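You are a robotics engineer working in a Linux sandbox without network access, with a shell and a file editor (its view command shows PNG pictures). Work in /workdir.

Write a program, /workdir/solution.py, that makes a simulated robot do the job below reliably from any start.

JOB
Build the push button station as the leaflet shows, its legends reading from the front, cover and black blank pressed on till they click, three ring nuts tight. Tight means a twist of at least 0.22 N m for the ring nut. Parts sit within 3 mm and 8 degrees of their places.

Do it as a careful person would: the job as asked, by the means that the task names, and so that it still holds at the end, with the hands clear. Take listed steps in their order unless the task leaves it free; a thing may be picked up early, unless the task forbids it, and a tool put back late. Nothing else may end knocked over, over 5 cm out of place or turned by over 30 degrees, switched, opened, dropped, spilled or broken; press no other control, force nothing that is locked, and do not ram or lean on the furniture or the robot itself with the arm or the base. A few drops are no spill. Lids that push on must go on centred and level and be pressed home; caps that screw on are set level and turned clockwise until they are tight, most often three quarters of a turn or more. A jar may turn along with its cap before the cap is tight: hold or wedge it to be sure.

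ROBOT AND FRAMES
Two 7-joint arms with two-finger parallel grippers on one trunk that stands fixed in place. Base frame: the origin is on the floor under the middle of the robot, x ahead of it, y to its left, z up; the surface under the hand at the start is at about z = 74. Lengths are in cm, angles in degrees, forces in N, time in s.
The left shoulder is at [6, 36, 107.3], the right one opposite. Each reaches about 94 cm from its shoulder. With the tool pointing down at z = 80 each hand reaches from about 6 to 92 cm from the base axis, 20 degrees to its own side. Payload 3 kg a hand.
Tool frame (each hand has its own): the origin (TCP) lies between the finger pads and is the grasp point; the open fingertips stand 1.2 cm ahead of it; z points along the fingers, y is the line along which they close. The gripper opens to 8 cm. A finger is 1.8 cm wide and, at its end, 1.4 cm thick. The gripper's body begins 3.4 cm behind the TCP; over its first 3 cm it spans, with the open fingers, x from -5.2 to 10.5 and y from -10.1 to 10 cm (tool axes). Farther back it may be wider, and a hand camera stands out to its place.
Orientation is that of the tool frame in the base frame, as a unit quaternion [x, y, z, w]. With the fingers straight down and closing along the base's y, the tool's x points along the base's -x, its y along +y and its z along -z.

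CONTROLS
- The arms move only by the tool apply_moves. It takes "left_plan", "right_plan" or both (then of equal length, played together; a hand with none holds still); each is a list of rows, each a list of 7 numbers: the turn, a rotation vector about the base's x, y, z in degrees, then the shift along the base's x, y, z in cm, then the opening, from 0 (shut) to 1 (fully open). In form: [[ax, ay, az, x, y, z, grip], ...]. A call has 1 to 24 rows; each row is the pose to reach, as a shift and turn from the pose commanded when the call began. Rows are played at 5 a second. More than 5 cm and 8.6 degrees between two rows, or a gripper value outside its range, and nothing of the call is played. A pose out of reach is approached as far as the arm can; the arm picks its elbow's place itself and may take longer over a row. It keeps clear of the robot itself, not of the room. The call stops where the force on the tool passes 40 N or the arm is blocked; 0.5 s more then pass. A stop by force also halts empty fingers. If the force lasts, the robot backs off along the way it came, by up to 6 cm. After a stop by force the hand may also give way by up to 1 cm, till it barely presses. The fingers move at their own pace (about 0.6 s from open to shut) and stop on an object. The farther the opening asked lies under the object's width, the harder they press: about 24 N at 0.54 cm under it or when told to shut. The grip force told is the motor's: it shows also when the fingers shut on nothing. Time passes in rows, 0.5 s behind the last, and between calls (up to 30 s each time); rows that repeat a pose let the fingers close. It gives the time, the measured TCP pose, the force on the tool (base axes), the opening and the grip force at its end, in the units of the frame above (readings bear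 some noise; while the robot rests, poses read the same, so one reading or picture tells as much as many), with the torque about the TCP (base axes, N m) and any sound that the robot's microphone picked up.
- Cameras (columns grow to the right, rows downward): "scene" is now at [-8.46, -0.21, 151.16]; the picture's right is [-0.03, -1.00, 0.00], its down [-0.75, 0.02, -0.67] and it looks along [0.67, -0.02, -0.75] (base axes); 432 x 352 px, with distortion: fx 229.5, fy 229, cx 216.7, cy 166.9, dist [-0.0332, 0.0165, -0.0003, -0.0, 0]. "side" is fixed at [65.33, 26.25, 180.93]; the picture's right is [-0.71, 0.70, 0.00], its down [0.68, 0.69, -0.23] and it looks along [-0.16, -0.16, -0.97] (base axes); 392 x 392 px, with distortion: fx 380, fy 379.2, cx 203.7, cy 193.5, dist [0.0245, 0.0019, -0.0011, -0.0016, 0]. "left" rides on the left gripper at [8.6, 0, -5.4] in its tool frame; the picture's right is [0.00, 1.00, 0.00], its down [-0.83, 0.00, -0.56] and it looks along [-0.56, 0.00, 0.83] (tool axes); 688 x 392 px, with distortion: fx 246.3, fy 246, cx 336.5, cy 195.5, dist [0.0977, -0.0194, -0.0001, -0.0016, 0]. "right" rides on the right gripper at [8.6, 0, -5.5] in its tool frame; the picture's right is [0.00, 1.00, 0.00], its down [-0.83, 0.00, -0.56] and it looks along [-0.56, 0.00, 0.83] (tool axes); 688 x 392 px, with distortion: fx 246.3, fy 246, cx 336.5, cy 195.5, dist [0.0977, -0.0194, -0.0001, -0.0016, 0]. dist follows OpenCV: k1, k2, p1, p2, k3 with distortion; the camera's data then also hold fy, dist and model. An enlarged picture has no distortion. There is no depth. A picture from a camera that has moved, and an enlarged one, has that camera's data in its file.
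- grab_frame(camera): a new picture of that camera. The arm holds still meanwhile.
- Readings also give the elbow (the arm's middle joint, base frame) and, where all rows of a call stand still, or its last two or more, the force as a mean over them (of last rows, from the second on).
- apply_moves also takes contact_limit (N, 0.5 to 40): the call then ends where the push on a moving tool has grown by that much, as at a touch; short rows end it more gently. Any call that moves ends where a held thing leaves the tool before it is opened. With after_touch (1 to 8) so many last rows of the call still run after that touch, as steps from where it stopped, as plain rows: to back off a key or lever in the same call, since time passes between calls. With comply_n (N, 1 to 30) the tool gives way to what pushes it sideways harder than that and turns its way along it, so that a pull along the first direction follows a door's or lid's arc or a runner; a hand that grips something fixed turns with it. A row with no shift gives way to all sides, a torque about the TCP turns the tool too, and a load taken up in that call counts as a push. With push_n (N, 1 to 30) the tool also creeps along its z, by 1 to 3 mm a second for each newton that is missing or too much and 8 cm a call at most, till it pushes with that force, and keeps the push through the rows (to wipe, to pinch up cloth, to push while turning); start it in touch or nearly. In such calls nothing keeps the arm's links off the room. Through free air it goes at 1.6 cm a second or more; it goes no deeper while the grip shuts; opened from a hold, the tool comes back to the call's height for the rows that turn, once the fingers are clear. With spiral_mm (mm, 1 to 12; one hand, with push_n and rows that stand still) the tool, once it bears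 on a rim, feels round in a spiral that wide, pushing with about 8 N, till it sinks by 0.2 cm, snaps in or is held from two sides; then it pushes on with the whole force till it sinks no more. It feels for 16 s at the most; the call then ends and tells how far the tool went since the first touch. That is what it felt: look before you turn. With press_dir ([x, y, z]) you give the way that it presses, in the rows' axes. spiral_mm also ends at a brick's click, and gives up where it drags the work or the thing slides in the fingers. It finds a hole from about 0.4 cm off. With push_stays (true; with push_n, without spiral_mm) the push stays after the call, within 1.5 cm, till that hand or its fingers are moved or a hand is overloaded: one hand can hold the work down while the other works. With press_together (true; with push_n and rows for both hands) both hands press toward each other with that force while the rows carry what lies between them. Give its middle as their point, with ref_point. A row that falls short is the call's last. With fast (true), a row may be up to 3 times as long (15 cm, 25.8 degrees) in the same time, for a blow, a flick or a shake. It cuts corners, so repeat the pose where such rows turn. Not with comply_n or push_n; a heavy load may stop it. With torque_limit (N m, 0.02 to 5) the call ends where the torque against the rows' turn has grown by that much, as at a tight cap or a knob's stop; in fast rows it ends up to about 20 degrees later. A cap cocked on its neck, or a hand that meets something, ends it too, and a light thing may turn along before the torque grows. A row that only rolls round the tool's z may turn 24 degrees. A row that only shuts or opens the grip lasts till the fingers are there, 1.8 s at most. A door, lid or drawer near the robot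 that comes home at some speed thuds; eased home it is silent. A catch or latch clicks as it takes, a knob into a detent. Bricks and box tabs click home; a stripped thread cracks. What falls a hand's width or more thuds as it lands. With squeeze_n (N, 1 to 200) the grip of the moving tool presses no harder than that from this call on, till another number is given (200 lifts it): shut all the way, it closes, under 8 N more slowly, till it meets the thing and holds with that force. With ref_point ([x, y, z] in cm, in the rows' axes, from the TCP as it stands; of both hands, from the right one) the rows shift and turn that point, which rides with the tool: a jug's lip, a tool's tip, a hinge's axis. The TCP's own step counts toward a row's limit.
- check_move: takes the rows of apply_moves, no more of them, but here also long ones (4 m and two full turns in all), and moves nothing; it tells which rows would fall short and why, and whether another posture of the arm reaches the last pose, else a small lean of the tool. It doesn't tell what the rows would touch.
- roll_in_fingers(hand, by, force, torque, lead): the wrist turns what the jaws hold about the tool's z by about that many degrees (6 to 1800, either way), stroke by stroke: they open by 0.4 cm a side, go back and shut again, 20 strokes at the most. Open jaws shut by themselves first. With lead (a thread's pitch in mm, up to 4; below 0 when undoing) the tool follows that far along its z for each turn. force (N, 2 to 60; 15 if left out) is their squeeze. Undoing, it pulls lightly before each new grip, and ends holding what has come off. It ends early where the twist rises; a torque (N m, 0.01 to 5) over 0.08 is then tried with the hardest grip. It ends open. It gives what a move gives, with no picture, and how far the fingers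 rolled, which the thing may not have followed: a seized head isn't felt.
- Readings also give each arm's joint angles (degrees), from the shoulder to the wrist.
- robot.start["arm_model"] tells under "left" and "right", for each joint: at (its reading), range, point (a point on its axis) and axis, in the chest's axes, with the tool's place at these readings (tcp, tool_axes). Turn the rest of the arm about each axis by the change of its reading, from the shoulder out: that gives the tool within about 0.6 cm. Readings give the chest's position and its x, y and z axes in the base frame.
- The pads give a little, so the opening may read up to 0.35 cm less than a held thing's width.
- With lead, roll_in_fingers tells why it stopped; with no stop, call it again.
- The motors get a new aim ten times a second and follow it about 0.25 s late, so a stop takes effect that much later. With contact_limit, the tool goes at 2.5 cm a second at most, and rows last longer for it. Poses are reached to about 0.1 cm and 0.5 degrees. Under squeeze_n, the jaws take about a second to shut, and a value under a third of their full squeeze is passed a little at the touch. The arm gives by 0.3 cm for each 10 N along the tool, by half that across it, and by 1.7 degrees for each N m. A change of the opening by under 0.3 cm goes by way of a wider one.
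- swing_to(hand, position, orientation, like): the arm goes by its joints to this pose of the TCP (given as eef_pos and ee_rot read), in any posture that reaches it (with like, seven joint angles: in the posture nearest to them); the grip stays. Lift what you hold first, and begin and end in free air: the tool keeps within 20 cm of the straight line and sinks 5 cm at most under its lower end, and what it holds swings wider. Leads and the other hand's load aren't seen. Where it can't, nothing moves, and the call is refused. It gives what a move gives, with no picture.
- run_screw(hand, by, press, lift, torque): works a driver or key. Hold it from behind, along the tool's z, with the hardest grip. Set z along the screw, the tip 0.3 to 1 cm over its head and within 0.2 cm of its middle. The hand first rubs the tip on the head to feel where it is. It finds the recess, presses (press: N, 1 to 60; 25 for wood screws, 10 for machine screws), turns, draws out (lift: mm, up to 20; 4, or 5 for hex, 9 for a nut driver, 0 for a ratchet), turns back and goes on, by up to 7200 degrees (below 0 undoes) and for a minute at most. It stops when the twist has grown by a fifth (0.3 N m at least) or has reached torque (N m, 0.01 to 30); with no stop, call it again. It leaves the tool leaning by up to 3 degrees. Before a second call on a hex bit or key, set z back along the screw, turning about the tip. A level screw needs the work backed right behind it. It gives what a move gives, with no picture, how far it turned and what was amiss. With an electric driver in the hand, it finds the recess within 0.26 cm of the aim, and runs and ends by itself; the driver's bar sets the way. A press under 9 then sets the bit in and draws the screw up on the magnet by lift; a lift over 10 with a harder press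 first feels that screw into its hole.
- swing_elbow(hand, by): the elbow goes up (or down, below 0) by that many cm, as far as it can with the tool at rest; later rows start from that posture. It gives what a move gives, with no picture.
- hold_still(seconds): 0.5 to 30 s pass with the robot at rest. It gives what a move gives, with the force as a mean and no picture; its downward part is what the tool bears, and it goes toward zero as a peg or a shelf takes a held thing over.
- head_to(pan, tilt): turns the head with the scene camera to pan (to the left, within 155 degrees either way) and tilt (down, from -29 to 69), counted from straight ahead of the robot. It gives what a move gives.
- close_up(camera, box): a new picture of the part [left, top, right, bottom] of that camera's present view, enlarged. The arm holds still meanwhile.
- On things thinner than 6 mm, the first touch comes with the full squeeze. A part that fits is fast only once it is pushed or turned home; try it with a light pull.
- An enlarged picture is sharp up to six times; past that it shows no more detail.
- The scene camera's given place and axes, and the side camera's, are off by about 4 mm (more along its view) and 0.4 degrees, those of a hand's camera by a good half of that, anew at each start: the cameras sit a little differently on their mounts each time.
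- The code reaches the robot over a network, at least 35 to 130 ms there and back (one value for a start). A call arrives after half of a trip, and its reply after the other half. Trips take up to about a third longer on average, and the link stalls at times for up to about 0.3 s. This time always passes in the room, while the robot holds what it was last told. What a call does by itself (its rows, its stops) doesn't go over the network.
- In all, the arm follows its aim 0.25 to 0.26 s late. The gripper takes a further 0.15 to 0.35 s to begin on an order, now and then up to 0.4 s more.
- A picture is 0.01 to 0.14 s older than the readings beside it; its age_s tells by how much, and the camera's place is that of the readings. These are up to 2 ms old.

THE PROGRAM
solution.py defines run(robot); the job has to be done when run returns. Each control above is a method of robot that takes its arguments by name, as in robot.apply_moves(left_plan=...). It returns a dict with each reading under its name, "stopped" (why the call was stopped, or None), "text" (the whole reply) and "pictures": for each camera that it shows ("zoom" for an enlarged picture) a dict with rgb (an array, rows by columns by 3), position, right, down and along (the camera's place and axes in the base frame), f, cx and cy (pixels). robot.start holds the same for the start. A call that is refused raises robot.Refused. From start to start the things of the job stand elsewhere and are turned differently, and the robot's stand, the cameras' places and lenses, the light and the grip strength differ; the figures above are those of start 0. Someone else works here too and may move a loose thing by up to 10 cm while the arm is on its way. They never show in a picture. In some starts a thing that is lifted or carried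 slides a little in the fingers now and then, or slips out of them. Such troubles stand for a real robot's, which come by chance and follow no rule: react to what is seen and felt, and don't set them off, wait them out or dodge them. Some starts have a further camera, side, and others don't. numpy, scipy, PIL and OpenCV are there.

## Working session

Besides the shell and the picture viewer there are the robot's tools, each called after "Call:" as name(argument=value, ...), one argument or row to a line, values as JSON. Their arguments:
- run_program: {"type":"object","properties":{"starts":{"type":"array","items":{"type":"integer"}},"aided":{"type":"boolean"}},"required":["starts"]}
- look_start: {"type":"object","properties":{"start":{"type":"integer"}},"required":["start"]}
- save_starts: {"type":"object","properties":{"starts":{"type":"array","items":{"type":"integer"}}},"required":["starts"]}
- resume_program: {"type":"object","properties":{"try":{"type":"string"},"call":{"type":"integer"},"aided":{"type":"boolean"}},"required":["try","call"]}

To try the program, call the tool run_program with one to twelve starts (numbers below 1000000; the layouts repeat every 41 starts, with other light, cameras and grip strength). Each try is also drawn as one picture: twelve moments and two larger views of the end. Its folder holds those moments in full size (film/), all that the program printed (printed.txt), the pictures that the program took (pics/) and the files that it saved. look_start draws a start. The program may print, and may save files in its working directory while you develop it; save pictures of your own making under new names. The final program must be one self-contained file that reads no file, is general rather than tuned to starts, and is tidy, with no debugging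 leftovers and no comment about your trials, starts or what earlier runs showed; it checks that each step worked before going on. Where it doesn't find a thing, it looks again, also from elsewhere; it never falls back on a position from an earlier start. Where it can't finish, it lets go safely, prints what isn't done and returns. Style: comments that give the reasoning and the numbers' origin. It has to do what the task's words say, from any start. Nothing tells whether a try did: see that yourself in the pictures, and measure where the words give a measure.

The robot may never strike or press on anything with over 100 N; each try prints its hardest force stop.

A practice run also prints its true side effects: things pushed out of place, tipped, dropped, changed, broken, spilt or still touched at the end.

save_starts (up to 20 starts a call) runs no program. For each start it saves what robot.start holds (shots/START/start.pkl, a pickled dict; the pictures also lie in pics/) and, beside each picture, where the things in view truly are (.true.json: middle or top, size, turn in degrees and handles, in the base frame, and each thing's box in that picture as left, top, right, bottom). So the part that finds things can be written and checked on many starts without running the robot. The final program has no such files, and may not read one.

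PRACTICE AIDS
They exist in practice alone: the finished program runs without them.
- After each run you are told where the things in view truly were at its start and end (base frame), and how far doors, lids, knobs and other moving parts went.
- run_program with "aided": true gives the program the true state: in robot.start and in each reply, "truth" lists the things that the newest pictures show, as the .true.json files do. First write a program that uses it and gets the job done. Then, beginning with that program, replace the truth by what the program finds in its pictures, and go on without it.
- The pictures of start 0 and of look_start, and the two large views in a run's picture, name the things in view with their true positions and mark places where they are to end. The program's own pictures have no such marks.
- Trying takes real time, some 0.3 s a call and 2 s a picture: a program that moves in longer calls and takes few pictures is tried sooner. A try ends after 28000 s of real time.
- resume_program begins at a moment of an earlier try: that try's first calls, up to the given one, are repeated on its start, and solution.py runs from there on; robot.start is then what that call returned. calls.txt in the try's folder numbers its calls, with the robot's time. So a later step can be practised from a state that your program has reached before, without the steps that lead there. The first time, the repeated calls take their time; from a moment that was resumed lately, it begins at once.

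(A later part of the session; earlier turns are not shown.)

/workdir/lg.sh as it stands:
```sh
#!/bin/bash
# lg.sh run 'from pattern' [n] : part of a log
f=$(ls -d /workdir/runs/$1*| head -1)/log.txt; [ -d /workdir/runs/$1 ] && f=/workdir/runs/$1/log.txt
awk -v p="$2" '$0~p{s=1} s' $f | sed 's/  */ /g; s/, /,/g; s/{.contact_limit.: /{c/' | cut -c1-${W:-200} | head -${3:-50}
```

```bash
cd /workdir; for r in 026_start0:'red plate' 028_start15:'white plate' 028_start17:'red plate'; do echo "== $r"; W=190 ./lg.sh ${r%%:*} "GRIP ${r##*:}" 200 | awk '/SETBACK/{print; exit} {print}' | grep -vE 'picture v|settle|travel|check|lift|see_station' | head -24; done
```

```text
== 026_start0:red plate
[201 317s] GRIP red plate (wall 335)
[203 320s] fit#91 grip red plate v[38] q0.77 d[-0.1 -0.01 0.28] r[-0.69 0.02 0.21] -> [ 43.98 -21.03 75.91] h0.1 t0.3 err [-0.02 -0.03 0.15] true y-90.0 t0
[203 320s] fit#92 best_fit red plate v[37,38] q0.67 d[-0.04 -0.01 0.01] r[ 0. -0. 0.18] -> [ 44.04 -21.03 75.81] h0.1 t0.0 err [ 0.04 -0.03 0.05] true y-90.0 t0
[203 320s] fit#93 wide red plate v[37,38] q0.71 d[-0.1 -0.01 0.27] r[-0.71 -0.06 0.2 ] -> [ 43.98 -21.03 75.9 ] h0.1 t0.2 err [-0.02 -0.03 0.14] true y-90.0 t0
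[204 321s] grip.move r 2 [ 44.06 -21. 80.12] y0.2 l0.0 F [-0.5,-0.5,0.2] Tz 0.01 w 5.62 
[205 323s] grip.feel r 9 {c4} [ 44. -21. 76.48] y0.2 l0.1 F [0.6,0.0,-0.6] Tz 0.0 w 5.62 
[206 325s] take.shut r 1 [ 43.98 -21.03 76.48] y0.2 l0.1 F [-0.5,1.0,2.0] Tz 0.03 w 4.33 
[206 325s] INSERT red plate (wall 340)
[209 332s] carry.move r 20 [53.1 -6.3 86.02] y0.2 l0.1 F [0.2,0.4,0.4] Tz -0.02 w 4.33 
[210 332s] fit#94 best_fit red plate v[39] q0.62 d[-0.08 0.01 -0.03] r[ 0.04 -0.26 0.53] -> [53.23 -6.3 85.37] h-0.4 t0.3 err [0.13 0. 0.01] true y-90.0 t0
[210 332s] fit#95 wide red plate v[39] q0.70 d[ 0.05 -0.01 -0.42] r[-0.48 -0.09 -0. ] -> [53.1 -6.32 85.45] h0.1 t0.4 err [-0. -0.02 0.09] true y-90.0 t0
[210 332s] fit#97 aim red operator v[39] q0.56 d[ 0.04 0.01 -0.01] r[-0.01 0.02 -0. ] -> [52.59 -6.31 75.51] h0.2 t0.0 err [-0.01 -0.01 0.01] true y90.0 t0
[211 333s] lower.move r 2 [53.19 -6.28 86. ] y0.7 l0.3 F [0.7,1.2,0.3] Tz -0.01 w 4.33 
[212 335s] lower.feel r 9 {c4} [53.12 -6.29 82.37] y0.2 l0.5 F [-1.0,-0.6,0.1] Tz -0.01 w 4.33 
[218 343s] lower.feel r 15 {c4} [53.21 -6.26 81.2 ] y0.7 l0.1 F [-0.5,0.2,-0.5] Tz 0.01 w 4.33 STOP row 12 (right hand): contact 
[219 345s] lower.press r 6 {'push_n': 5,'press_dir': [0,0,-1]} [53.22 -6.26 81.2 ] y0.7 l0.0 F [-1.9,-0.5,4.6] Tz -0.02 w 4.33 
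[220 350s] lower.press r 6 {'push_n': 5,'press_dir': [0,0,-1],'spiral_mm': 2} [53.14 -6.4 81.19] y1.3 l0.2 F [0.7,1.4,1.6] Tz -0.01 w 4.33 STOP row 6 (right hand): it sank and bears again,or
[221 352s] insert.move r 6 [53.17 -6.39 84.51] y1.3 l0.2 F [-0.1,0.1,0.2] Tz -0.01 w 4.33 
[222 354s] carry.move r 5 [53.17 -6.31 85.81] y0.3 l0.4 F [0.1,-0.1,-0.2] Tz 0.0 w 4.33 
[223 354s] fit#98 best_fit red plate v[40] q0.72 d[-0.03 0. 0. ] r[-0.01 0.32 0.03] -> [53.17 -6.31 85.27] h0.2 t0.1 err [-0.03 -0.01 0.11] true y-90.0 t0
[223 354s] fit#99 wide red plate v[40] q0.72 d[-0.02 -0. -0.3 ] r[-0.02 0.45 0.03] -> [53.16 -6.31 85.27] h0.1 t0.3 err [-0.04 -0.01 0.11] true y-90.0 t0
[223 354s] fit#101 aim red operator v[40] q0.57 d[ 0.04 0.01 -0.02] r[ 0.01 0.02 -0. ] -> [52.57 -6.28 75.5 ] h0.2 t0.0 err [-0.03 0.02 0. ] true y92.0 t0
[224 355s] lower.move r 2 [53.17 -6.31 85.81] y0.3 l0.4 F [-0.3,0.3,-0.5] Tz -0.01 w 4.33 
[225 357s] lower.feel r 9 {c4} [53.08 -6.25 82.43] y0.2 l0.4 F [0.9,1.5,0.4] Tz -0.01 w 4.33 
== 028_start15:white plate
[162 296s] GRIP white plate (wall 393)
[164 300s] fit#70 grip white plate v[34] q0.84 d[-0.08 0.04 0.04] r[-0.14 0.1 -0.08] -> [ 34.08 -27.95 75.86] h-0.1 t0.1 err [0.08 0.05 0.1 ] true y-90.0 t0
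[164 300s] fit#71 best_fit white plate v[33,34] q0.77 d[-0.04 0.03 0.01] r[ 0. -0. -0.11] -> [ 34.11 -27.95 75.81] h-0.1 t0.0 err [0.11 0.05 0.05] true y-90.0 t0
[164 300s] fit#72 wide white plate v[33,34] q0.80 d[-0.08 0.03 0.05] r[-0.1 0.11 -0.08] -> [ 34.08 -27.95 75.86] h-0.1 t0.1 err [0.08 0.05 0.1 ] true y-90.0 t0
[165 301s] grip.move l 2 [ 34.18 -27.9 80.07] y-0.0 l0.1 F [-0.6,0.4,0.2] Tz 0.0 w 5.62 
[166 303s] grip.feel l 9 {c4} [ 34.16 -28. 76.53] y-0.0 l0.1 F [-0.5,0.2,-0.4] Tz -0.01 w 5.62 
[167 305s] take.shut l 1 [ 34.18 -27.98 76.5 ] y-0.6 l0.2 F [0.5,0.4,-0.2] Tz -0.02 w 4.32 g28.8 
[167 305s] INSERT white plate (wall 398)
[170 312s] carry.move l 20 [43.23 6.78 85.98] y-0.1 l0.0 F [-0.4,-0.9,0.1] Tz 0.0 w 4.34 
[171 312s] fit#73 best_fit white plate v[35] q0.67 d[-0.07 0.02 -0.08] r[-0.26 -0.08 0.54] -> [43.22 6.81 85.37] h-0.2 t0.2 err [0.12 0.01 0.01] true y-90.0 t0
[171 312s] fit#74 wide white plate v[35] q0.77 d[ 0. 0.01 -0.43] r[-0.54 0.36 0.27] -> [43.15 6.8 85.42] h0.1 t0.4 err [ 0.05 -0. 0.06] true y-90.0 t0
[171 312s] fit#76 aim white operator v[35] q0.60 d[-0.01 -0.01 0. ] r[-0.03 -0.12 -0. ] -> [42.66 6.8 75.52] h-0.0 t0.1 err [0.05 0.01 0.02] true y-180.0 t0
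[172 313s] lower.move l 2 [43.33 6.88 85.97] y-0.0 l0.5 F [0.1,-0.2,-0.5] Tz 0.02 w 4.34 
[173 316s] lower.feel l 9 {c4} [43.33 6.65 82.34] y-0.5 l0.5 F [0.2,-0.5,0.0] Tz 0.0 w 4.34 
[175 320s] lower.feel l 16 {c4} [43.3 6.83 81.21] y-0.5 l0.5 F [0.6,-0.7,0.3] Tz 0.0 w 4.34 STOP row 13 (left hand): contact 
[176 322s] lower.press l 6 {'push_n': 5,'press_dir': [0,0,-1]} [43.3 6.82 81.19] y-0.3 l0.4 F [-1.3,0.6,5.5] Tz 0.01 w 4.34 
[177 326s] lower.press l 6 {'push_n': 5,'press_dir': [0,0,-1],'spiral_mm': 2} [43.22 6.86 81.2 ] y-0.5 l0.5 F [0.4,-0.7,0.8] Tz -0.02 w 4.34 STOP row 6 (left hand): it sank and bears again,o
[178 328s] insert.move l 6 [43.21 6.92 84.5 ] y-0.5 l0.5 F [-0.7,0.2,0.1] Tz 0.0 w 4.34 
[179 329s] carry.move l 5 [43.33 6.75 85.78] y-0.5 l0.5 F [0.6,-0.2,-0.3] Tz 0.02 w 4.34 
[180 329s] fit#77 best_fit white plate v[36] q0.77 d[-0. 0. -0.] r[-0.01 0.05 0.02] -> [43.27 6.76 85.21] h-0.3 t0.1 err [ 0.07 -0.04 0.05] true y-90.0 t0
[180 329s] fit#78 wide white plate v[36] q0.77 d[-0. -0. -0.3] r[-0.07 0.02 0.06] -> [43.27 6.76 85.21] h-0.3 t0.1 err [ 0.07 -0.04 0.05] true y-90.0 t0
[180 329s] fit#80 aim white operator v[36] q0.62 d[-0. -0.01 -0.01] r[ 0.02 -0.12 -0. ] -> [42.67 6.8 75.51] h-0.1 t0.1 err [ 0.07 -0. 0.01] true y-179.0 t0
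[181 331s] lower.move l 2 [43.35 6.84 85.82] y0.1 l0.6 F [0.2,-0.4,-0.4] Tz 0.0 w 4.32 
[182 333s] lower.feel l 9 {c4} [43.3 6.74 82.41] y-0.5 l0.6 F [0.8,0.4,-0.8] Tz 0.02 w 4.32 
== 028_start17:red plate
[422 847s] GRIP red plate (wall 852)
[424 849s] fit#156 grip red plate v[70] q0.77 d[-0.1 0.02 0.15] r[ 0.22 -0.1 0.01] -> [ 34.02 -21.01 75.88] h-0.1 t0.3 err [ 0.02 -0.01 0.12] true y-90.0 t0
[424 849s] fit#157 best_fit red plate v[69,70] q0.71 d[-0.05 0.02 0.01] r[ 0. -0. 0.19] -> [ 34.07 -21.01 75.81] h0.1 t0.0 err [ 0.07 -0.01 0.05] true y-90.0 t0
[424 849s] fit#158 wide red plate v[69,70] q0.76 d[-0.1 0.02 0.15] r[ 0.22 -0.03 0.01] -> [ 34.02 -21.01 75.88] h-0.1 t0.4 err [ 0.02 -0.01 0.12] true y-90.0 t0
[425 851s] grip.move l 2 [ 34.14 -21.02 80.07] y0.0 l0.4 F [-0.2,-1.0,1.0] Tz 0.0 w 5.63 
[426 853s] grip.feel l 9 {c4} [ 33.98 -20.98 76.57] y0.0 l0.3 F [-0.3,0.8,0.0] Tz -0.01 w 5.63 
[428 856s] take.shut l 1 [ 34.08 -20.94 76.5 ] y0.0 l0.4 F [-0.3,-0.5,-0.9] Tz -0.03 w 4.3 g43.2 
[428 856s] INSERT red plate (wall 857)
[431 862s] carry.move l 20 [43.15 -6.26 86. ] y0.0 l0.4 F [-0.1,0.7,0.2] Tz 0.02 w 4.3 
[432 862s] fit#159 best_fit red plate v[71] q0.59 d[-0.15 0. -0.04] r[-0.07 -0.34 0.64] -> [43.25 -6.28 85.33] h-0.6 t0.3 err [ 0.15 0.02 -0.03] true y-90.0 t1
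[432 862s] fit#160 wide red plate v[71] q0.69 d[-0.02 -0.03 -0.44] r[-0.71 0.25 0.13] -> [43.12 -6.31 85.43] h-0.1 t0.8 err [ 0.02 -0.01 0.07] true y-90.0 t1
[432 862s] fit#162 aim red operator v[71] q0.60 d[ 0.07 -0. -0.01] r[0.01 0.1 0. ] -> [42.64 -6.3 75.51] h-0.3 t0.1 err [0.05 0. 0.01] true y-90.0 t0
[433 864s] lower.move l 2 [43.26 -6.26 85.99] y-0.5 l0.8 F [-0.5,-0.2,-0.6] Tz 0.0 w 4.3 
[434 866s] lower.feel l 9 {c4} [43.27 -6.33 82.44] y-0.5 l1.4 F [-0.2,-0.6,0.6] Tz 0.01 w 4.3 
[440 874s] lower.feel l 15 {c4} [43.26 -6.29 81.25] y-0.3 l1.3 F [0.6,-0.5,-0.2] Tz 0.02 w 4.3 STOP row 13 (left hand): contact 
[441 876s] lower.press l 6 {'push_n': 5,'press_dir': [0,0,-1]} [43.26 -6.27 81.23] y-0.3 l1.2 F [-1.4,-1.7,5.7] Tz 0.06 w 4.3 
[442 893s] lower.press l 6 {'push_n': 5,'press_dir': [0,0,-1],'spiral_mm': 2} [43.27 -6.31 81.21] y-3.7 l0.6 F [-2.3,0.2,5.1] Tz 0.04 w 4.3 {'the left tool went since the first touch': [0.01
[443 895s] insert.move l 6 [43.29 -6.29 84.29] y-2.9 l0.9 F [0.5,-0.1,0.2] Tz 0.0 w 4.3 
[445 897s] carry.move l 7 [43.19 -6.26 85.87] y-0.5 l1.0 F [-1.4,-0.1,0.4] Tz 0.0 w 4.3 
[446 897s] fit#163 best_fit red plate v[72] q0.70 d[ 0. -0. 0.] r[-0.01 -0. -0.01] -> [43.18 -6.32 85.33] h-0.6 t0.2 err [ 0.08 -0.02 0.07] true y-90.0 t0
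[446 897s] fit#164 wide red plate v[72] q0.70 d[-0. -0.01 -0.3 ] r[-0.01 -0.01 -0.01] -> [43.18 -6.32 85.33] h-0.6 t0.2 err [ 0.08 -0.02 0.07] true y-90.0 t0
[446 897s] fit#166 aim red operator v[72] q0.58 d[ 0.03 0.01 -0.01] r[-0. 0.14 -0. ] -> [42.61 -6.28 75.51] h-0.4 t0.1 err [ 0.02 -0.08 0.01] true y-88.0 t0
[447 898s] lower.move l 2 [43.19 -6.26 85.87] y-0.5 l1.0 F [0.3,0.7,0.2] Tz -0.02 w 4.3 
[448 901s] lower.feel l 9 {c4} [43.32 -6.22 82.43] y-0.0 l1.4 F [-0.7,-0.3,-0.6] Tz -0.04 w 4.3 
```

```bash
cd /workdir; grep -h "grip.feel.*'contact_limit': 2" runs/02[468]*/log.txt | sed -E 's/.*\} //' | cut -c1-110 | head -14; echo; for f in runs/026*/log.txt; do awk '/INSERT .* plate/{s=1} s&&/lower.feel/{l=$0} /FASTEN/{if(s)print l; s=0}' $f; done | sed -E 's/.*\} \[ *[-0-9.]+ +[-0-9.]+ +([0-9.]+) *\].*(w [0-9.]+) *(STOP)?.*/\1\3/' | tr '\n' ' '; echo;  for f in runs/026*/log.txt; do awk '/INSERT .* nut/{s=1} s&&/lower.feel/{l=$0} /FASTEN/{if(s)print l; s=0}' $f; done | sed -E 's/.*\} \[ *[-0-9.]+ +[-0-9.]+ +([0-9.]+) *\].*(w [0-9.]+) *(STOP)?.*/\1\3/' | tr '\n' ' '; echo; grep -h "take.shut.*w 3.[67]" runs/026*/log.txt | sed -E 's/.* 1 +\[ *[-0-9.]+ +[-0-9.]+ +([0-9.]+) *\].*(F \[[^]]*\]).*/\1\2/' | head -20 | tr '\n' ' '
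```

```text
[43.35 20.68 76.18] y-150.2 l0.6 F [-0.1, 0.2, 0.4] Tz 0.03 w 5.52  STOP row 4 (left hand): contact 
[47.8  23.51 76.13] y29.7 l0.1 F [1.2, 0.6, -0.8] Tz 0.02 w 5.63  STOP row 3 (left hand): contact 
[ 37.64 -17.63  76.96] y34.5 l13.6 F [-0.7, -0.6, -0.3] Tz 0.01 w 5.0  STOP row 3 (right hand): contact 
[40.03  0.28 76.17] y-0.1 l0.9 F [0.7, -0.3, 0.0] Tz 0.0 w 5.54  STOP row 6 (left hand): contact 
[40.57 -1.54 76.15] y-0.5 l0.0 F [-0.1, -0.1, -0.1] Tz 0.01 w 5.56   STOP row 4 (left hand): contact 
[39.98 -9.85 76.42] y154.8 l30.8 F [-0.4, 0.7, 1.1] Tz 0.01 w 5.54   STOP row 2 (right hand): contact 
[44.64  1.8  76.13] y0.2 l0.2 F [-0.1, -0.3, 0.5] Tz 0.0 w 5.59   STOP row 3 (left hand): contact 
[41.62  1.58 76.43] y170.5 l30.0 F [0.1, -0.2, 0.0] Tz 0.0 w 5.57   STOP row 3 (right hand): contact 
[43.56 23.03 76.14] y0.2 l0.3 F [0.3, 0.0, 0.4] Tz 0.01 w 5.64   STOP row 3 (left hand): contact 
[ 39.57 -31.76  76.14] y-0.5 l0.2 F [-0.8, -0.2, -0.1] Tz 0.02 w 5.6   STOP row 3 (right hand): contact 
[46.09 23.09 76.15] y0.2 l0.2 F [-0.2, 0.3, -0.5] Tz 0.01 w 5.63   STOP row 4 (left hand): contact 
[ 32.78 -15.74  76.13] y180.0 l0.3 F [0.2, 0.4, 0.7] Tz 0.03 w 5.6   STOP row 2 (left hand): contact 
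[ 53.08 -16.35  77.26] y-150.2 l17.4 F [0.4, 0.9, 1.1] Tz 0.02 w 4.99   STOP row 8 (right hand): contact 
[ 57.66 -33.88  76.14] y-2.6 l0.2 F [-0.6, 0.3, 1.3] Tz -0.04 w 5.6   STOP row 3 (right hand): contact 

81.19 81.19 81.24 82.43 81.19 81.23 81.21 82.15 82.15 81.2 81.2 82.05 81.2 81.21 81.21 81.21 81.19 81.19 81.18 81.24 81.18 81.2 81.21 81.21 81.22 81.22 81.21 81.24 81.2 81.23 81.44 82.15 81.24 
82.69 81.92 81.83 82.79 82.25 82.81 82.21 81.8 82.78 81.84 81.83 82.68 83.21 82.7 82.7 82.65 81.93 82.46 81.82 81.88 82.65 82.85 81.83 81.88 82.76 82.75 82.63 81.94 83.15 81.81 81.89 81.84 82.73 
76.26F [-0.5, -0.2, -0.2] 76.37F [0.6, 0.4, 0.4] 76.28F [1.1, 1.1, 0.0] 77.04F [0.2, 0.3, 0.4] 76.32F [1.2, -0.1, 0.0] 76.36F [0.3, 0.3, -0.1] 76.96F [1.1, 0.1, 0.0] 76.32F [-0.1, 0.9, -0.2] 77.08F [-0.6, 0.5, 0.4] 76.27F [0.4, 0.0, 0.0] 76.26F [0.1, -0.2, -0.1] 76.32F [0.0, 0.9, -0.5] 76.96F [-0.9, 0.7, 0.3] 76.3F [-0.3, -0.3, -0.7] 81.45F [-1.1, 0.5, -0.8] 76.26F [0.5, -0.4, 0.2] 81.32F [0.7, 1.0, 0.1] 76.25F [1.1, -0.1, -0.5] 76.26F [0.1, 0.1, -0.2] 76.28F [-0.3, 0.3, -0.5] 
```

```bash
cd /workdir; for r in 028_start18 028_start17 028_start6; do echo == $r; grep -B16 "SETBACK.*finger met" runs/$r/log.txt | grep -E 'plan |best_fit|wide|grip.feel|hunt#|SETBACK' | sed 's/  */ /g; s/, /,/g' | cut -c1-190; done
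```

```text
== 028_start18
[39 68s] plan right pick [41.35 2.18 78.22] y1.6 l28.8 w 2.98 place ('[57.6 -8.19 80.95] y0.2 l30.0',0) FINAL
[41 71s] fit#19 best_fit white operator v[13,14] q0.28 d[ 0.06 -0.09 -0.11] r[-1.23 -0.01 2.86] -> [36.82 1.97 75.31] h6.1 t58.7 err [-0.38 -0.09 -0.32] true y13.0 t0
[41 71s] fit#20 wide white operator v[13,14] q0.28 d[0.55 0.09 0.58] r[-1.06 -1.98 2.73] -> [37.37 2.15 75.91] h6.0 t56.7 err [0.11 0.09 0.37] true y13.0 t0
[43 74s] grip.feel r 9 {'contact_limit': 4} [42.62 2.18 80.25] y4.1 l28.5 F [0.1,0.3,0.9] Tz -0.03 w 4.2 STOP row 4 (right hand): contact 
[43 74s] SETBACK Setback a finger met something on the way to the white operator
[173 244s] hunt#54 green operator v[28,29,30] [0.61,0.61,0.6,0.6,0.6,0.58,0.58,0.58,0.58] [ 61.8 -14.55 76.65] h-85.5 t87.6 err [-0.02 0.02 -0.01] true y4.0 t88
[176 266s] plan left pick [ 66.49 -14.18 76.84] y-175.7 l27.4 w 2.98 place ('[46.92 -9.65 76.79] y-30.0 l25.0',90) STOPOVER
[179 275s] fit#56 best_fit green operator v[28,29,30,31] q0.63 d[-0.02 -0. 0.02] r[-0.24 0.43 -0.02] -> [ 61.77 -14.55 76.69] h-85.6 t88.1 err [-0.04 0.02 0.01] true y4.0 t88
[179 275s] fit#57 wide green operator v[28,29,30,31] q0.63 d[-0.02 -0. 0.01] r[-0.24 0.46 -0.03] -> [ 61.77 -14.54 76.69] h-85.6 t88.1 err [-0.04 0.02 0. ] true y4.0 t88
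[181 279s] grip.feel l 9 {'contact_limit': 4} [ 66.26 -14.39 77.33] y-175.6 l27.0 F [-0.1,0.9,1.1] Tz 0.01 w 4.19 STOP row 9 (left hand): contact 
[181 279s] SETBACK Setback a finger met something on the way to the green operator
[194 307s] hunt#62 green operator v[32,33,34] [0.61,0.6,0.6,0.57,0.57,0.57,0.57,0.57,0.57] [ 61.82 -14.55 76.64] h-85.5 t87.6 err [ 0. 0.01 -0.02] true y4.0 t88
[196 328s] plan left pick [ 66.51 -14.18 76.83] y-175.6 l27.4 w 2.98 place ('[46.92 -9.65 76.79] y-30.0 l25.0',90) STOPOVER
[199 336s] fit#64 best_fit green operator v[32,33,34,35] q0.60 d[-0.02 0.01 0.04] r[ 0.21 -0.08 -0.15] -> [ 61.79 -14.53 76.67] h-85.7 t87.5 err [-0.02 0.02 0.02] true y4.0 t88
[199 336s] fit#65 wide green operator v[32,33,34,35] q0.60 d[-0.02 0.01 0.04] r[ 0.18 -0.09 -0.13] -> [ 61.79 -14.53 76.67] h-85.6 t87.5 err [-0.02 0.02 0.02] true y4.0 t88
[201 340s] grip.feel l 9 {'contact_limit': 4} [ 66.38 -14.24 77.4 ] y-175.5 l27.5 F [-0.2,-1.4,-0.1] Tz 0.03 w 4.19 STOP row 9 (left hand): contact 
[201 340s] SETBACK Setback a finger met something on the way to the green operator
[214 368s] hunt#70 green operator v[36,37,38] [0.61,0.61,0.61,0.61,0.61,0.61,0.61,0.58,0.58] [ 61.81 -14.57 76.65] h-85.5 t87.6 err [-0. -0. -0.01] true y4.0 t88
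[216 390s] plan left pick [ 66.5 -14.2 76.84] y-175.4 l27.4 w 2.98 place ('[46.92 -9.65 76.79] y-30.0 l25.0',90) STOPOVER
[219 400s] fit#72 best_fit green operator v[36,37,38,39] q0.61 d[-0.04 0. 0.04] r[0.04 0.52 0.09] -> [ 61.77 -14.58 76.71] h-85.4 t88.1 err [-0.04 -0. 0.03] true y4.0 t88
[219 400s] fit#73 wide green operator v[36,37,38,39] q0.61 d[-0.04 0. 0.04] r[0.03 0.53 0.1 ] -> [ 61.77 -14.58 76.72] h-85.4 t88.1 err [-0.04 -0. 0.03] true y4.0 t88
[221 404s] grip.feel l 9 {'contact_limit': 4} [ 66.44 -14.41 77.43] y-174.9 l26.7 F [-1.2,0.2,1.9] Tz 0.03 w 4.19 STOP row 9 (left hand): contact 
[221 404s] SETBACK Setback a finger met something on the way to the green operator
== 028_start17
[60 106s] hunt#25 white operator v[15,16,17] [0.55,0.55,0.54,0.54,0.54,0.54,0.54,0.04] [42.46 7. 78.45] h84.7 t92.9 err [ 0.05 0.02 -0.03] true y-90.0 t94
[63 136s] plan left pick [42.93 2.77 79.95] y-83.1 l62.9 w 3.77 place ('[46. 24.72 79.07] y-90.0 l30.0',0) STOPOVER
[66 143s] fit#28 best_fit white operator v[15,16,17,18] q0.60 d[-0.01 0.02 0.01] r[-0.12 -0.09 -0.16] -> [42.46 7.02 78.45] h82.4 t92.8 err [ 0.04 0.04 -0.02] true y-90.0 t94
[66 143s] fit#29 wide white operator v[15,16,17,18] q0.60 d[-0.01 0.02 0.01] r[-0.04 -0.08 -0.21] -> [42.46 7.02 78.46] h82.8 t92.9 err [ 0.04 0.04 -0.01] true y-90.0 t94
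[68 146s] grip.feel l 9 {'contact_limit': 4} [43.22 0.59 81.21] y-82.9 l62.5 F [0.0,1.1,1.3] Tz 0.07 w 5.01 STOP row 5 (left hand): contact 
[68 146s] SETBACK Setback a finger met something on the way to the white operator
== 028_start6
[435 787s] hunt#174 white nut v[77,78,79] [0.59,0.56,0.54,0.54,0.4,0.25,0.13,0.08,0.04] [50.91 -6.53 75.63] h0.2 t19.2 err [0.05 0.07 0.11] true y-90.0 t20
[437 787s] plan right pick [50.46 -6.54 76.94] y-179.8 l19.2 w 3.8 place ('[42.61 -3.2 81.43] y134.8 l0.0',0) FINAL
[439 805s] fit#176 best_fit white nut v[77,78,79,80] q0.62 d[-0.02 -0.04 -0. ] r[ 0.06 -0.13 -0.07] -> [50.9 -6.57 75.63] h0.1 t19.3 err [0.03 0.03 0.11] true y-90.0 t20
[439 805s] fit#177 wide white nut v[77,78,79,80] q0.62 d[-0.02 -0.04 -0. ] r[ 0.06 -0.13 -0.07] -> [50.9 -6.57 75.63] h0.1 t19.3 err [0.03 0.03 0.11] true y-90.0 t20
[441 809s] grip.feel r 10 {'contact_limit': 4} [50.18 -6.67 77.5 ] y-179.8 l19.0 F [0.0,-1.6,1.9] Tz 0.05 w 5.02 STOP row 10 (right hand): contact 
[441 809s] SETBACK Setback a finger met something on the way to the white nut
```

```bash
cd /workdir && ls && wc -l src/*.py && cat build.py && cat ed.py && cat lg.sh
```

```text
build.py
dbg.py
dev.py
ed.py
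lg.sh
mont.py
old
pics
py
reg.py
runs
shots
show.py
slides.py
solution.py
src
start0
t.py
tmp
tq.py
tr.py
tune.py
vis.py
    17 src/a_head.py
   201 src/b_geom.py
   130 src/c_parts.py
   273 src/d_vision.py
   247 src/e_find.py
   212 src/f_arm.py
   343 src/g_cell.py
   450 src/h_job.py
   148 src/z_dev.py
  2021 total
"""build.py [final] | [until=N] [resume=path] [exp=file] [drop=name:rows,...]"""
import sys,glob,pickle
a=dict(x.split('=') if '=' in x else (x,1) for x in sys.argv[1:])
src='\n'.join(open(f).read().rstrip('\n')+'\n' for f in sorted(glob.glob('/workdir/src/[a-y]_*.py')))
if 'final' not in a:
    res=st=None
    if 'resume' in a:
        res=open(a['resume'],'rb').read()
        s=pickle.load(open('/workdir/shots/0/start.pkl','rb'))
        st=pickle.dumps(dict(arm_model=s['arm_model'],pictures={k:{**v,'rgb':v['rgb'][...,:0]} for k,v in s['pictures'].items()}))
    src+=f"\nUNTIL={int(a.get('until',0))}\nDROP={float(a.get('drop',0))}\nRESUME={res!r}\nSTART={st!r}\n"+open('/workdir/src/z_dev.py').read()
    if 'exp' in a: src+='\n'+open(a['exp']).read()
open('/workdir/solution.py','w').write(src)
compile(src,'solution.py','exec'); print(len(src.splitlines()),'lines')
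def sub(f,a,b,n=1):
    f='/workdir/src/'+f; s=open(f).read(); assert s.count(a)>=1,(f,a); assert n==0 or s.count(a)==n,(f,a,s.count(a)); open(f,'w').write(s.replace(a,b))
def between(f,a,b,new):
    f='/workdir/src/'+f; s=open(f).read(); i=s.index(a); j=s.index(b,i) if b else len(s); open(f,'w').write(s[:i]+new+s[j:])
#!/bin/bash
# lg.sh run 'from pattern' [n] : part of a log
f=$(ls -d /workdir/runs/$1*| head -1)/log.txt; [ -d /workdir/runs/$1 ] && f=/workdir/runs/$1/log.txt
awk -v p="$2" '$0~p{s=1} s' $f | sed 's/  */ /g; s/, /,/g; s/{.contact_limit.: /{c/' | cut -c1-${W:-200} | head -${3:-50}
```

```bash
cd /workdir && cat src/a_head.py src/b_geom.py src/c_parts.py
```

```text
"""Builds the push button station: operators, cover, legend plates, ring nuts, blank.

Every part is described as a few prisms. The same description serves to find
the part by its colours, to measure its pose by its edges (on the bench and in
the fingers) and to keep the hand clear of it. Lengths are in cm, angles in
degrees, forces in N, torques in N m; a pose is a 4 x 4 matrix.
"""
from collections import Counter, namedtuple
from contextlib import suppress
from functools import cached_property, lru_cache
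from itertools import product

import cv2
import numpy as np
from scipy import ndimage, spatial
from scipy.spatial.transform import Rotation


# ---------------------------------------------------------------- poses

def pose(place=(0, 0, 0), turn=(0, 0, 0)):
    """Pose from a place and a rotation vector; both may be stacks."""
    place, turn = np.asarray(place, float), np.asarray(turn, float)
    T = np.tile(np.eye(4), np.broadcast_shapes(place.shape, turn.shape)[:-1] + (1, 1))
    T[..., :3, :3] = Rotation.from_rotvec(turn.reshape(-1, 3), degrees=True).as_matrix().reshape(*turn.shape, 3)
    T[..., :3, 3] = place
    return T


def spin(angle):
    return pose(turn=np.multiply.outer(angle, (0, 0, 1)))


def at(T, place):
    """The same orientation at another place."""
    T = T.copy()
    T[..., :3, 3] = place
    return T


def raised(T, by):
    return pose((0, 0, by)) @ T


def nudged(T, x):
    """T shifted by x[:3] and turned about its own origin by x[3:6], in the outer axes."""
    x = np.asarray(x, float)
    return at(pose(turn=x[..., 3:6]) @ T, T[..., :3, 3] + x[..., :3])


def apply(T, points):
    points = np.asarray(points, float)
    shift = T[..., :3, 3] if T.ndim == 2 else T[..., None, :3, 3]
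    return points @ np.swapaxes(T[..., :3, :3], -1, -2) + shift


def turn_between(A, B):
    return Rotation.from_matrix(B[:3, :3] @ A[:3, :3].T).as_rotvec(degrees=True)


def gap(A, B):
    """Distance and angle between two poses."""
    return norm(A[:3, 3] - B[:3, 3]), norm(turn_between(A, B))


def tilt(T):
    """Angle between a part's z and the vertical."""
    return np.degrees(np.arccos(np.clip(T[..., 2, 2], -1, 1)))


def heading(T):
    return np.degrees(np.arctan2(T[..., 1, 0], T[..., 0, 0]))


def wrapped(angle):
    return (angle + 180) % 360 - 180


def upright(T):
    """T turned about its origin, by the shortest way, till its z points up."""
    return nudged(T, (0, 0, 0, *unit(np.cross(T[:3, 2], (0, 0, 1))) * tilt(T)))


def unit(v):
    return v / np.maximum(norm(v, axis=-1, keepdims=True), 1e-9)


norm, inv = np.linalg.norm, np.linalg.inv
DOWN = pose(turn=(0, 180, 0))       # fingers down, closing along y, camera on the robot's side


# ---------------------------------------------------------------- shapes

def polygon(across, sides=32):
    """Regular outline, `across` wide over its flats; 32 sides stand for a circle."""
    angle = (np.arange(sides) + 0.5) * 2 * np.pi / sides
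    return np.c_[np.cos(angle), np.sin(angle)] * across / 2 / np.cos(np.pi / sides)


def rectangle(deep, wide, radius=0.0):
    corners = np.array([(1, 1), (-1, 1), (-1, -1), (1, -1)]) * (deep / 2 - radius, wide / 2 - radius)
    if not radius:
        return corners
    angle = np.radians(90 * np.arange(4)[:, None] + np.linspace(0, 90, 4))
    return (corners[:, None] + radius * np.stack([np.cos(angle), np.sin(angle)], -1)).reshape(-1, 2)


class Prism:
    """A convex outline (anticlockwise) drawn up from z0 to z1, less the prisms in `cuts`."""

    def __init__(self, outline, z0, z1, paint=None, cuts=(), rims=(True, True)):
        self.outline, self.z0, self.z1 = outline, z0, z1
        self.paint, self.cuts, self.rims = paint, cuts, rims
        self.sides = np.roll(outline, -1, 0) - outline
        self.outward = np.c_[unit(self.sides)[:, ::-1] * (1, -1), np.zeros(len(outline))]
        self.normals = np.r_[self.outward, [(0, 0, 1), (0, 0, -1)]]
        self.offsets = np.r_[(self.outward[:, :2] * outline).sum(1), z1, -z0]

    def shifted(self, by):
        return Prism(self.outline + by[:2], self.z0 + by[2], self.z1 + by[2], self.paint,
                     [cut.shifted(by) for cut in self.cuts], self.rims)

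    def distance(self, points):
        """Signed distance, a little too short off the corners."""
        d = (points @ self.normals.T - self.offsets).max(-1)
        for cut in self.cuts:
            d = np.maximum(d, -cut.distance(points) + 1e-3)
        return d

    def span(self, origins, rays):
        rate = rays @ self.normals.T + 1e-12
        t = (self.offsets - origins @ self.normals.T) / rate
        return np.where(rate < 0, t, 0).max(1), np.where(rate > 0, t, 1e9).min(1)

    def blocks(self, origins, rays):
        enter, leave = self.span(origins, rays)
        blocked = (leave - enter > 0.02) & (leave > 0.06)
        for cut in self.cuts:
            first, last = cut.span(origins, rays)
            blocked &= ~((first < enter + 0.03) & (last > leave - 0.03))
        return blocked

    def around(self, step):
        """Points along the outline, and the side that each lies on."""
        counts = np.maximum(1, np.round(norm(self.sides, axis=1) / step)).astype(int)
        side = np.repeat(np.arange(len(counts)), counts)
        share = np.concatenate([(np.arange(n) + 0.5) / n for n in counts])
        return self.outline[side] + share[:, None] * self.sides[side], side, counts

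    def edges(self, step):
        """Rows of point, direction and, for a smooth side, the normals that meet there."""
        rows = []
        xy, side, _ = self.around(step)
        for z, seen in zip((self.z0, self.z1), self.rims):
            if seen:
                rows.append(np.c_[xy, np.full(len(xy), z), unit(self.sides)[side], np.zeros((len(xy), 7))])
        before = np.roll(self.outward, 1, 0)
        smooth = ((before * self.outward).sum(1) > 0.8)[:, None]
        for z in np.arange(self.z0 + step / 2, self.z1 - step / 4, step) if all(self.rims) else ():
            rows.append(np.c_[self.outline, np.tile((z, 0, 0, 1), (len(before), 1)),
                              before * smooth, self.outward * smooth])
        return np.concatenate([np.zeros((0, 12))] + rows + [cut.edges(step) for cut in self.cuts])

    def skin(self, step):
        """Rows of point, normal and area that cover the surface."""
        xy, side, counts = self.around(step)
        levels = max(1, round((self.z1 - self.z0) / step))
        height = (self.z1 - self.z0) / levels
        area = (norm(self.sides, axis=1) / counts)[side] * height
        every = max(1, int(step * height / area.mean()))
        rows = [np.c_[xy, np.full(len(xy), self.z0 + (k + 0.5) * height), self.outward[side], area * every][::every]
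                for k in range(levels)]
        low, size = self.outline.min(0), np.ptp(self.outline, axis=0)
        n = np.maximum(1, np.round(size / step * (1.5 if self.cuts else 1))).astype(int)
        grid = low + (np.indices(n).reshape(2, -1).T + 0.5) * size / n
        for z, up in ((self.z1, 1), (self.z0, -1)):
            face = np.c_[grid, np.tile((z, 0, 0, up, np.prod(size / n)), (len(grid), 1))]
            rows.append(face[self.distance(face[:, :3] - (0, 0, 0.01 * up)) < 0])
        return np.concatenate(rows)


class Shape:
    """A part made of prisms. Its origin is the middle of its foot, x points to the back."""

    def __init__(self, kind, prisms, edge_step=0.2, skin_step=0.7):
        self.kind, self.prisms = kind, prisms
        self.edges = np.concatenate([p.edges(edge_step) for p in prisms])
        skins = [p.skin(skin_step) for p in prisms]
        self.skin = np.concatenate(skins)
        self.paint = np.repeat([p.paint for p in prisms], [len(s) for s in skins])
        self.corners = np.concatenate([np.c_[p.outline, np.full(len(p.outline), z)]
                                       for p in prisms for z in (p.z0, p.z1)])
        self.points = np.r_[self.skin[:, :3], self.edges[::len(self.edges) // 200 + 1, :3]]
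        self.middle = (self.corners.min(0) + self.corners.max(0)) / 2
        self.radius = norm(self.corners - self.middle, axis=1).max()

    def distance(self, points):
        return np.min([p.distance(points) for p in self.prisms], axis=0)

    def lowest(self, T):
        return (T[..., 2, :3] @ self.corners.T).min(-1) + T[..., 2, 3]

    @cached_property
    def fine_skin(self):
        skin = np.concatenate([p.skin(0.25) for p in self.prisms])
        return np.concatenate([rows[self.distance(rows[:, :3]) > -0.01] for rows in np.array_split(skin, 10)])

    @cached_property
    def over(self):
        """Turns the shape upside down where it is."""
        return pose(self.middle, (180, 0, 0)) @ pose(-self.middle)

    def hides(self, points, rays):
        along = np.maximum(((self.middle - points) * rays).sum(1), 0)
        hidden = norm(points + along[:, None] * rays - self.middle, axis=1) < self.radius
        hidden[hidden] = np.any([p.blocks(points[hidden], rays[hidden]) for p in self.prisms], axis=0)
        return hidden


# ---------------------------------------------------------------- the kit
# Sizes were measured in close pictures of the parts and with the fingers.

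TABLE, BOARD = 74.0, 74.9                       # heights of the table and of the kit board on it
RAILS = {'cover': 0.8, 'plate': 0.9}            # heights of the rails that these lie on
COLOURS = ('white', 'green', 'red')             # the leaflet's order, from the gland end
HOLES = [(-0.4, y) for y in (9.78, 3.26, -3.26, -9.78)]     # the last is the blank's
TOP, FOOT = (False, True), (True, False)        # which rim of a prism shows as an edge


def operator_shape(colour):
    """Contact block, coloured band, flange, threaded barrel, bezel and cap."""
    return Shape('operator', [
        Prism(rectangle(3.52, 3.52), 0, 2.1, 'black'), Prism(rectangle(3.38, 3.38, 0.3), 2.1, 3.21, colour),
        Prism(rectangle(3.77, 3.77, 0.3), 3.21, 3.64, 'metal'), Prism(polygon(2.98), 3.64, 5.82, 'metal'),
        Prism(polygon(2.83), 5.82, 6.04, 'metal', rims=TOP), Prism(polygon(2.4), 6.04, 6.64, colour),
        Prism(polygon(2.2), 6.64, 6.8, colour, rims=TOP)])


def plate_shape(colour):
    """The hole lies toward the front, the legend behind it."""
    hole = Prism(polygon(3.12) + (-0.6, 0), 0, 0.28)
    return Shape('plate', [Prism(rectangle(5.11, 4.4, 0.3), 0, 0.28, colour, [hole])], skin_step=0.5)


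# The tub, its cable gland, its fixing lugs and a socket for each operator.
BOX = Shape('box', [Prism(rectangle(5.54, 26.98), -0.05, 3.8, 'blue', [Prism(rectangle(5.08, 26.3), 0.64, 3.8)]),
                    Prism(rectangle(2.2, 1.9) + (0, 14.45), 0.9, 3.1, 'gold', rims=(False, False))]
            + [Prism(rectangle(7.2, 1.8) + (0, y), 0, 0.35, 'blue', rims=(False, False)) for y in (10, -10)]
            + [Prism(rectangle(4.26, 4.26) + hole, 0.64, 1.71, 'blue',
                     [Prism(rectangle(3.78, 3.78) + hole, 0.64, 1.71, rims=FOOT)]) for hole in HOLES[:3]], 0.4, 1.2)
COVER = Shape('cover', [Prism(rectangle(5.59, 27), 0.49, 1.45, 'white',
                              [Prism(polygon(3.12) + hole, 0.49, 1.45, rims=TOP) for hole in HOLES])], 0.4, 1.0)
NUT = Shape('nut', [Prism(polygon(3.8, 8), 0, 0.88, 'mirror', [Prism(polygon(3.1), 0, 0.88, rims=FOOT)]),
                    Prism(polygon(3.61, 8), 0.88, 1, 'mirror', [Prism(polygon(3.1), 0.88, 1, rims=TOP)], TOP)],
            0.15, 0.4)
BLANK = Shape('blank', [Prism(polygon(2.98), 0, 0.72, 'black'), Prism(polygon(3.8), 0.72, 1.52, 'black'),
                        Prism(polygon(3.5), 1.52, 1.72, 'black', rims=TOP)])
LEAFLET = Shape('leaflet', [Prism(rectangle(29.7, 42), 0, 0.1, 'print')], 0.8, 1.5)

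# The parts in the leaflet's order: name, shape and seat in the box's frame.
STATIONS = list(zip(COLOURS, HOLES))
STEPS = ([(c + ' operator', operator_shape(c), (x, y, 0.62)) for c, (x, y) in STATIONS]
         + [('cover', COVER, (0, 0, 3.4))]
         + [(c + ' plate', plate_shape(c), (x + 0.6, y, 4.87)) for c, (x, y) in STATIONS]
         + [(c + ' nut', NUT, (x, y, 5.15)) for c, (x, y) in STATIONS]
         + [('blank', BLANK, (*HOLES[3], 4.13))])
SHAPES = {'leaflet': LEAFLET, 'box': BOX, **{name: shape for name, shape, _ in STEPS}}
SEATS = {name: pose(seat) for name, _, seat in STEPS}

# turns: in how many ways it fits its seat. slant: the most that the fingers may lean there. Heights
# over the seat: hover, where the camera sees past the part; entry, where the close fit begins;
# stop, how far it goes down in the fingers. tilts: let go at these, it still falls onto its foot.
Handling = namedtuple('Handling', 'turns slant hover entry stop tilts')
HANDLING = {'operator': Handling(4, 30, 6.0, 1.1, 0.0, (10,)), 'cover': Handling(1, 0, 7.0, 2.3, 0.0, (20, 45)),
            'plate': Handling(1, 20, 5.5, 1.8, 0.45, (25, 50)), 'nut': Handling(8, 0, 5.3, 1.5, 0.45, (20, 45)),
            'blank': Handling(12, 0, 4.0, 0.75, 0.0, (15, 30))}

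# Ways to hold a part: turns, slants, width, and the height of the fingertips' lowest corner. That
# stays over an operator's flange and over the underside of cover, nut and blank's head. It reaches
# past a plate, unless that lies flat on the bench. A slant gains reach, keeps the gripper's body
# off a tall neighbour, and stands a lying operator up.
HOLDS = {'operator': [(range(0, 360, 30), (15, 30, 45, 55, 70, 90, 115), 2.98, 3.89)],
         'cover': [((90, 270), (), 5.59, 0.6)],
         'plate': [((0, 180), (20, 35), 4.4, -0.45), ((0, 180), (20, 35), 4.4, 0.04), ((90, 270), (20, 35), 5.11, 0.04)],
         'nut': [(range(0, 360, 45), (20, 35), 3.8, 0.18)],
         'blank': [(range(0, 360, 30), (20, 35), 3.8, 0.9)]}


Holds = namedtuple('Holds', 'poses widths prices')      # tool poses in the part's frame


def grasps(shape):
    """The ways to hold a part that leave its pose in the fingers well defined."""
    turn, slant, width, tips, rank = np.array([(turn, slant, width, tips, rank)
                                               for rank, (turns, slants, width, tips) in enumerate(HOLDS[shape.kind])
                                               for turn in turns for slant in (0, *slants, *np.negative(slants))]).T
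    height = tips + 1.2 * np.maximum(np.cos(np.radians(slant)), 0) + 0.9 * abs(np.sin(np.radians(slant)))
    price = abs(slant) / 15 + 5 * rank + 0.5 * (turn % 90 > 0) * (shape.kind == 'operator')
    return Holds(spin(turn) @ pose(np.outer(height, (0, 0, 1)), np.outer(slant, (0, 1, 0))) @ DOWN, width, price)


@lru_cache(None)
def pinches(shape):
    """Holds from any side, off the middle and shallow: good enough to move a part that lies badly."""
    turns = sorted({turn for turns, *_ in HOLDS[shape.kind] for turn in turns})
    axes = np.r_[spin(turns), pose(turn=[(90, 0, 0), (-90, 0, 0)])]
    found = []
    for R in (axes[:, None] @ pose(turn=np.outer(range(0, 360, 15), (0, 1, 0)))).reshape(-1, 4, 4):
        local = (shape.fine_skin[:, :3] - shape.middle) @ R[:3, :3]
        facing = shape.fine_skin[:, 3:6] @ R[:3, 1]
        for x in np.linspace(-0.7, 0.7, 5) * abs(local[:, 0]).max():
            strip = abs(local[:, 0] - x) < 0.9
            (_, y, z), normal = local[strip].T, facing[strip]
            for tips in np.r_[z.max() + 0.45, np.arange(z.max() - 0.04, z.min() + 0.3, -0.45)]:
                pad = (z < tips - 0.05) & (z > tips - 2.1)
                if not pad.any() or np.ptp(y[z < tips]) > min(np.ptp(y[pad]) + 0.2, 6.5) or z.min() < tips - 4.4:
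                    continue
                # Both pads have to meet a face that is square to them, and opposite each other.
                faces = [pad & (side * y > (side * y[pad]).max() - 0.06) & (side * normal > 0.95) for side in (1, -1)]
                if all(face.any() for face in faces):
                    a, b = (local[strip][face][:, ::2].mean(0) for face in faces)
                    if norm(a - b) < 0.4:
                        tool = pose(shape.middle) @ R @ pose((x, (y[pad].max() + y[pad].min()) / 2, tips - 1.2))
                        bite = tips - z[faces[0]].min()
                        found.append((tool, np.ptp(y[pad]), 5 * norm(a) / shape.radius + 6 * max(0.7 - bite, 0)
                                      + 3 * abs(a[0] - x) + 3 * max(tips - z[faces[0]].max() - 1, 0)))
    return Holds(*map(np.array, zip(*found)))


@lru_cache(None)
def station_shape(built):
    """The box with the named parts in their seats."""
    prisms = [prism.shifted(SEATS[name][:3, 3]) for name in built for prism in SHAPES[name].prisms]
    return Shape('box', BOX.prisms + prisms, 0.4, 1.2) if built else BOX


@lru_cache(None)
def fingers(opening):
    """The two fingers in the tool frame: 1.8 wide, 1.4 thick at the end, stouter behind it."""
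    return Shape('hand', [Prism(rectangle(wide, thick) + (0, side * (opening / 2 + inset + thick / 2)), z0, z1)
                          for side in (1, -1)
                          for wide, thick, inset, z0, z1 in ((1.8, 1.4, 0, -0.9, 1.2), (2, 2.2, 0.2, -3.4, -0.9))], 2, 2)


# The gripper's body, its camera on a bracket and the wrist, in the tool frame, from pictures of them.
HAND = Shape('hand', [Prism(rectangle(5, 20.6, 1), -6, -3.4), Prism(rectangle(6.6, 20.6, 1.5), -11, -6),
                      Prism(rectangle(4.4, 3.6) + (8.7, 0), -9, -4.2), Prism(rectangle(5, 2) + (5.5, 0), -11, -7),
                      Prism(rectangle(11, 20.6, 4), -15, -11), Prism(polygon(16, 12), -28, -15)], 3, 3)
```

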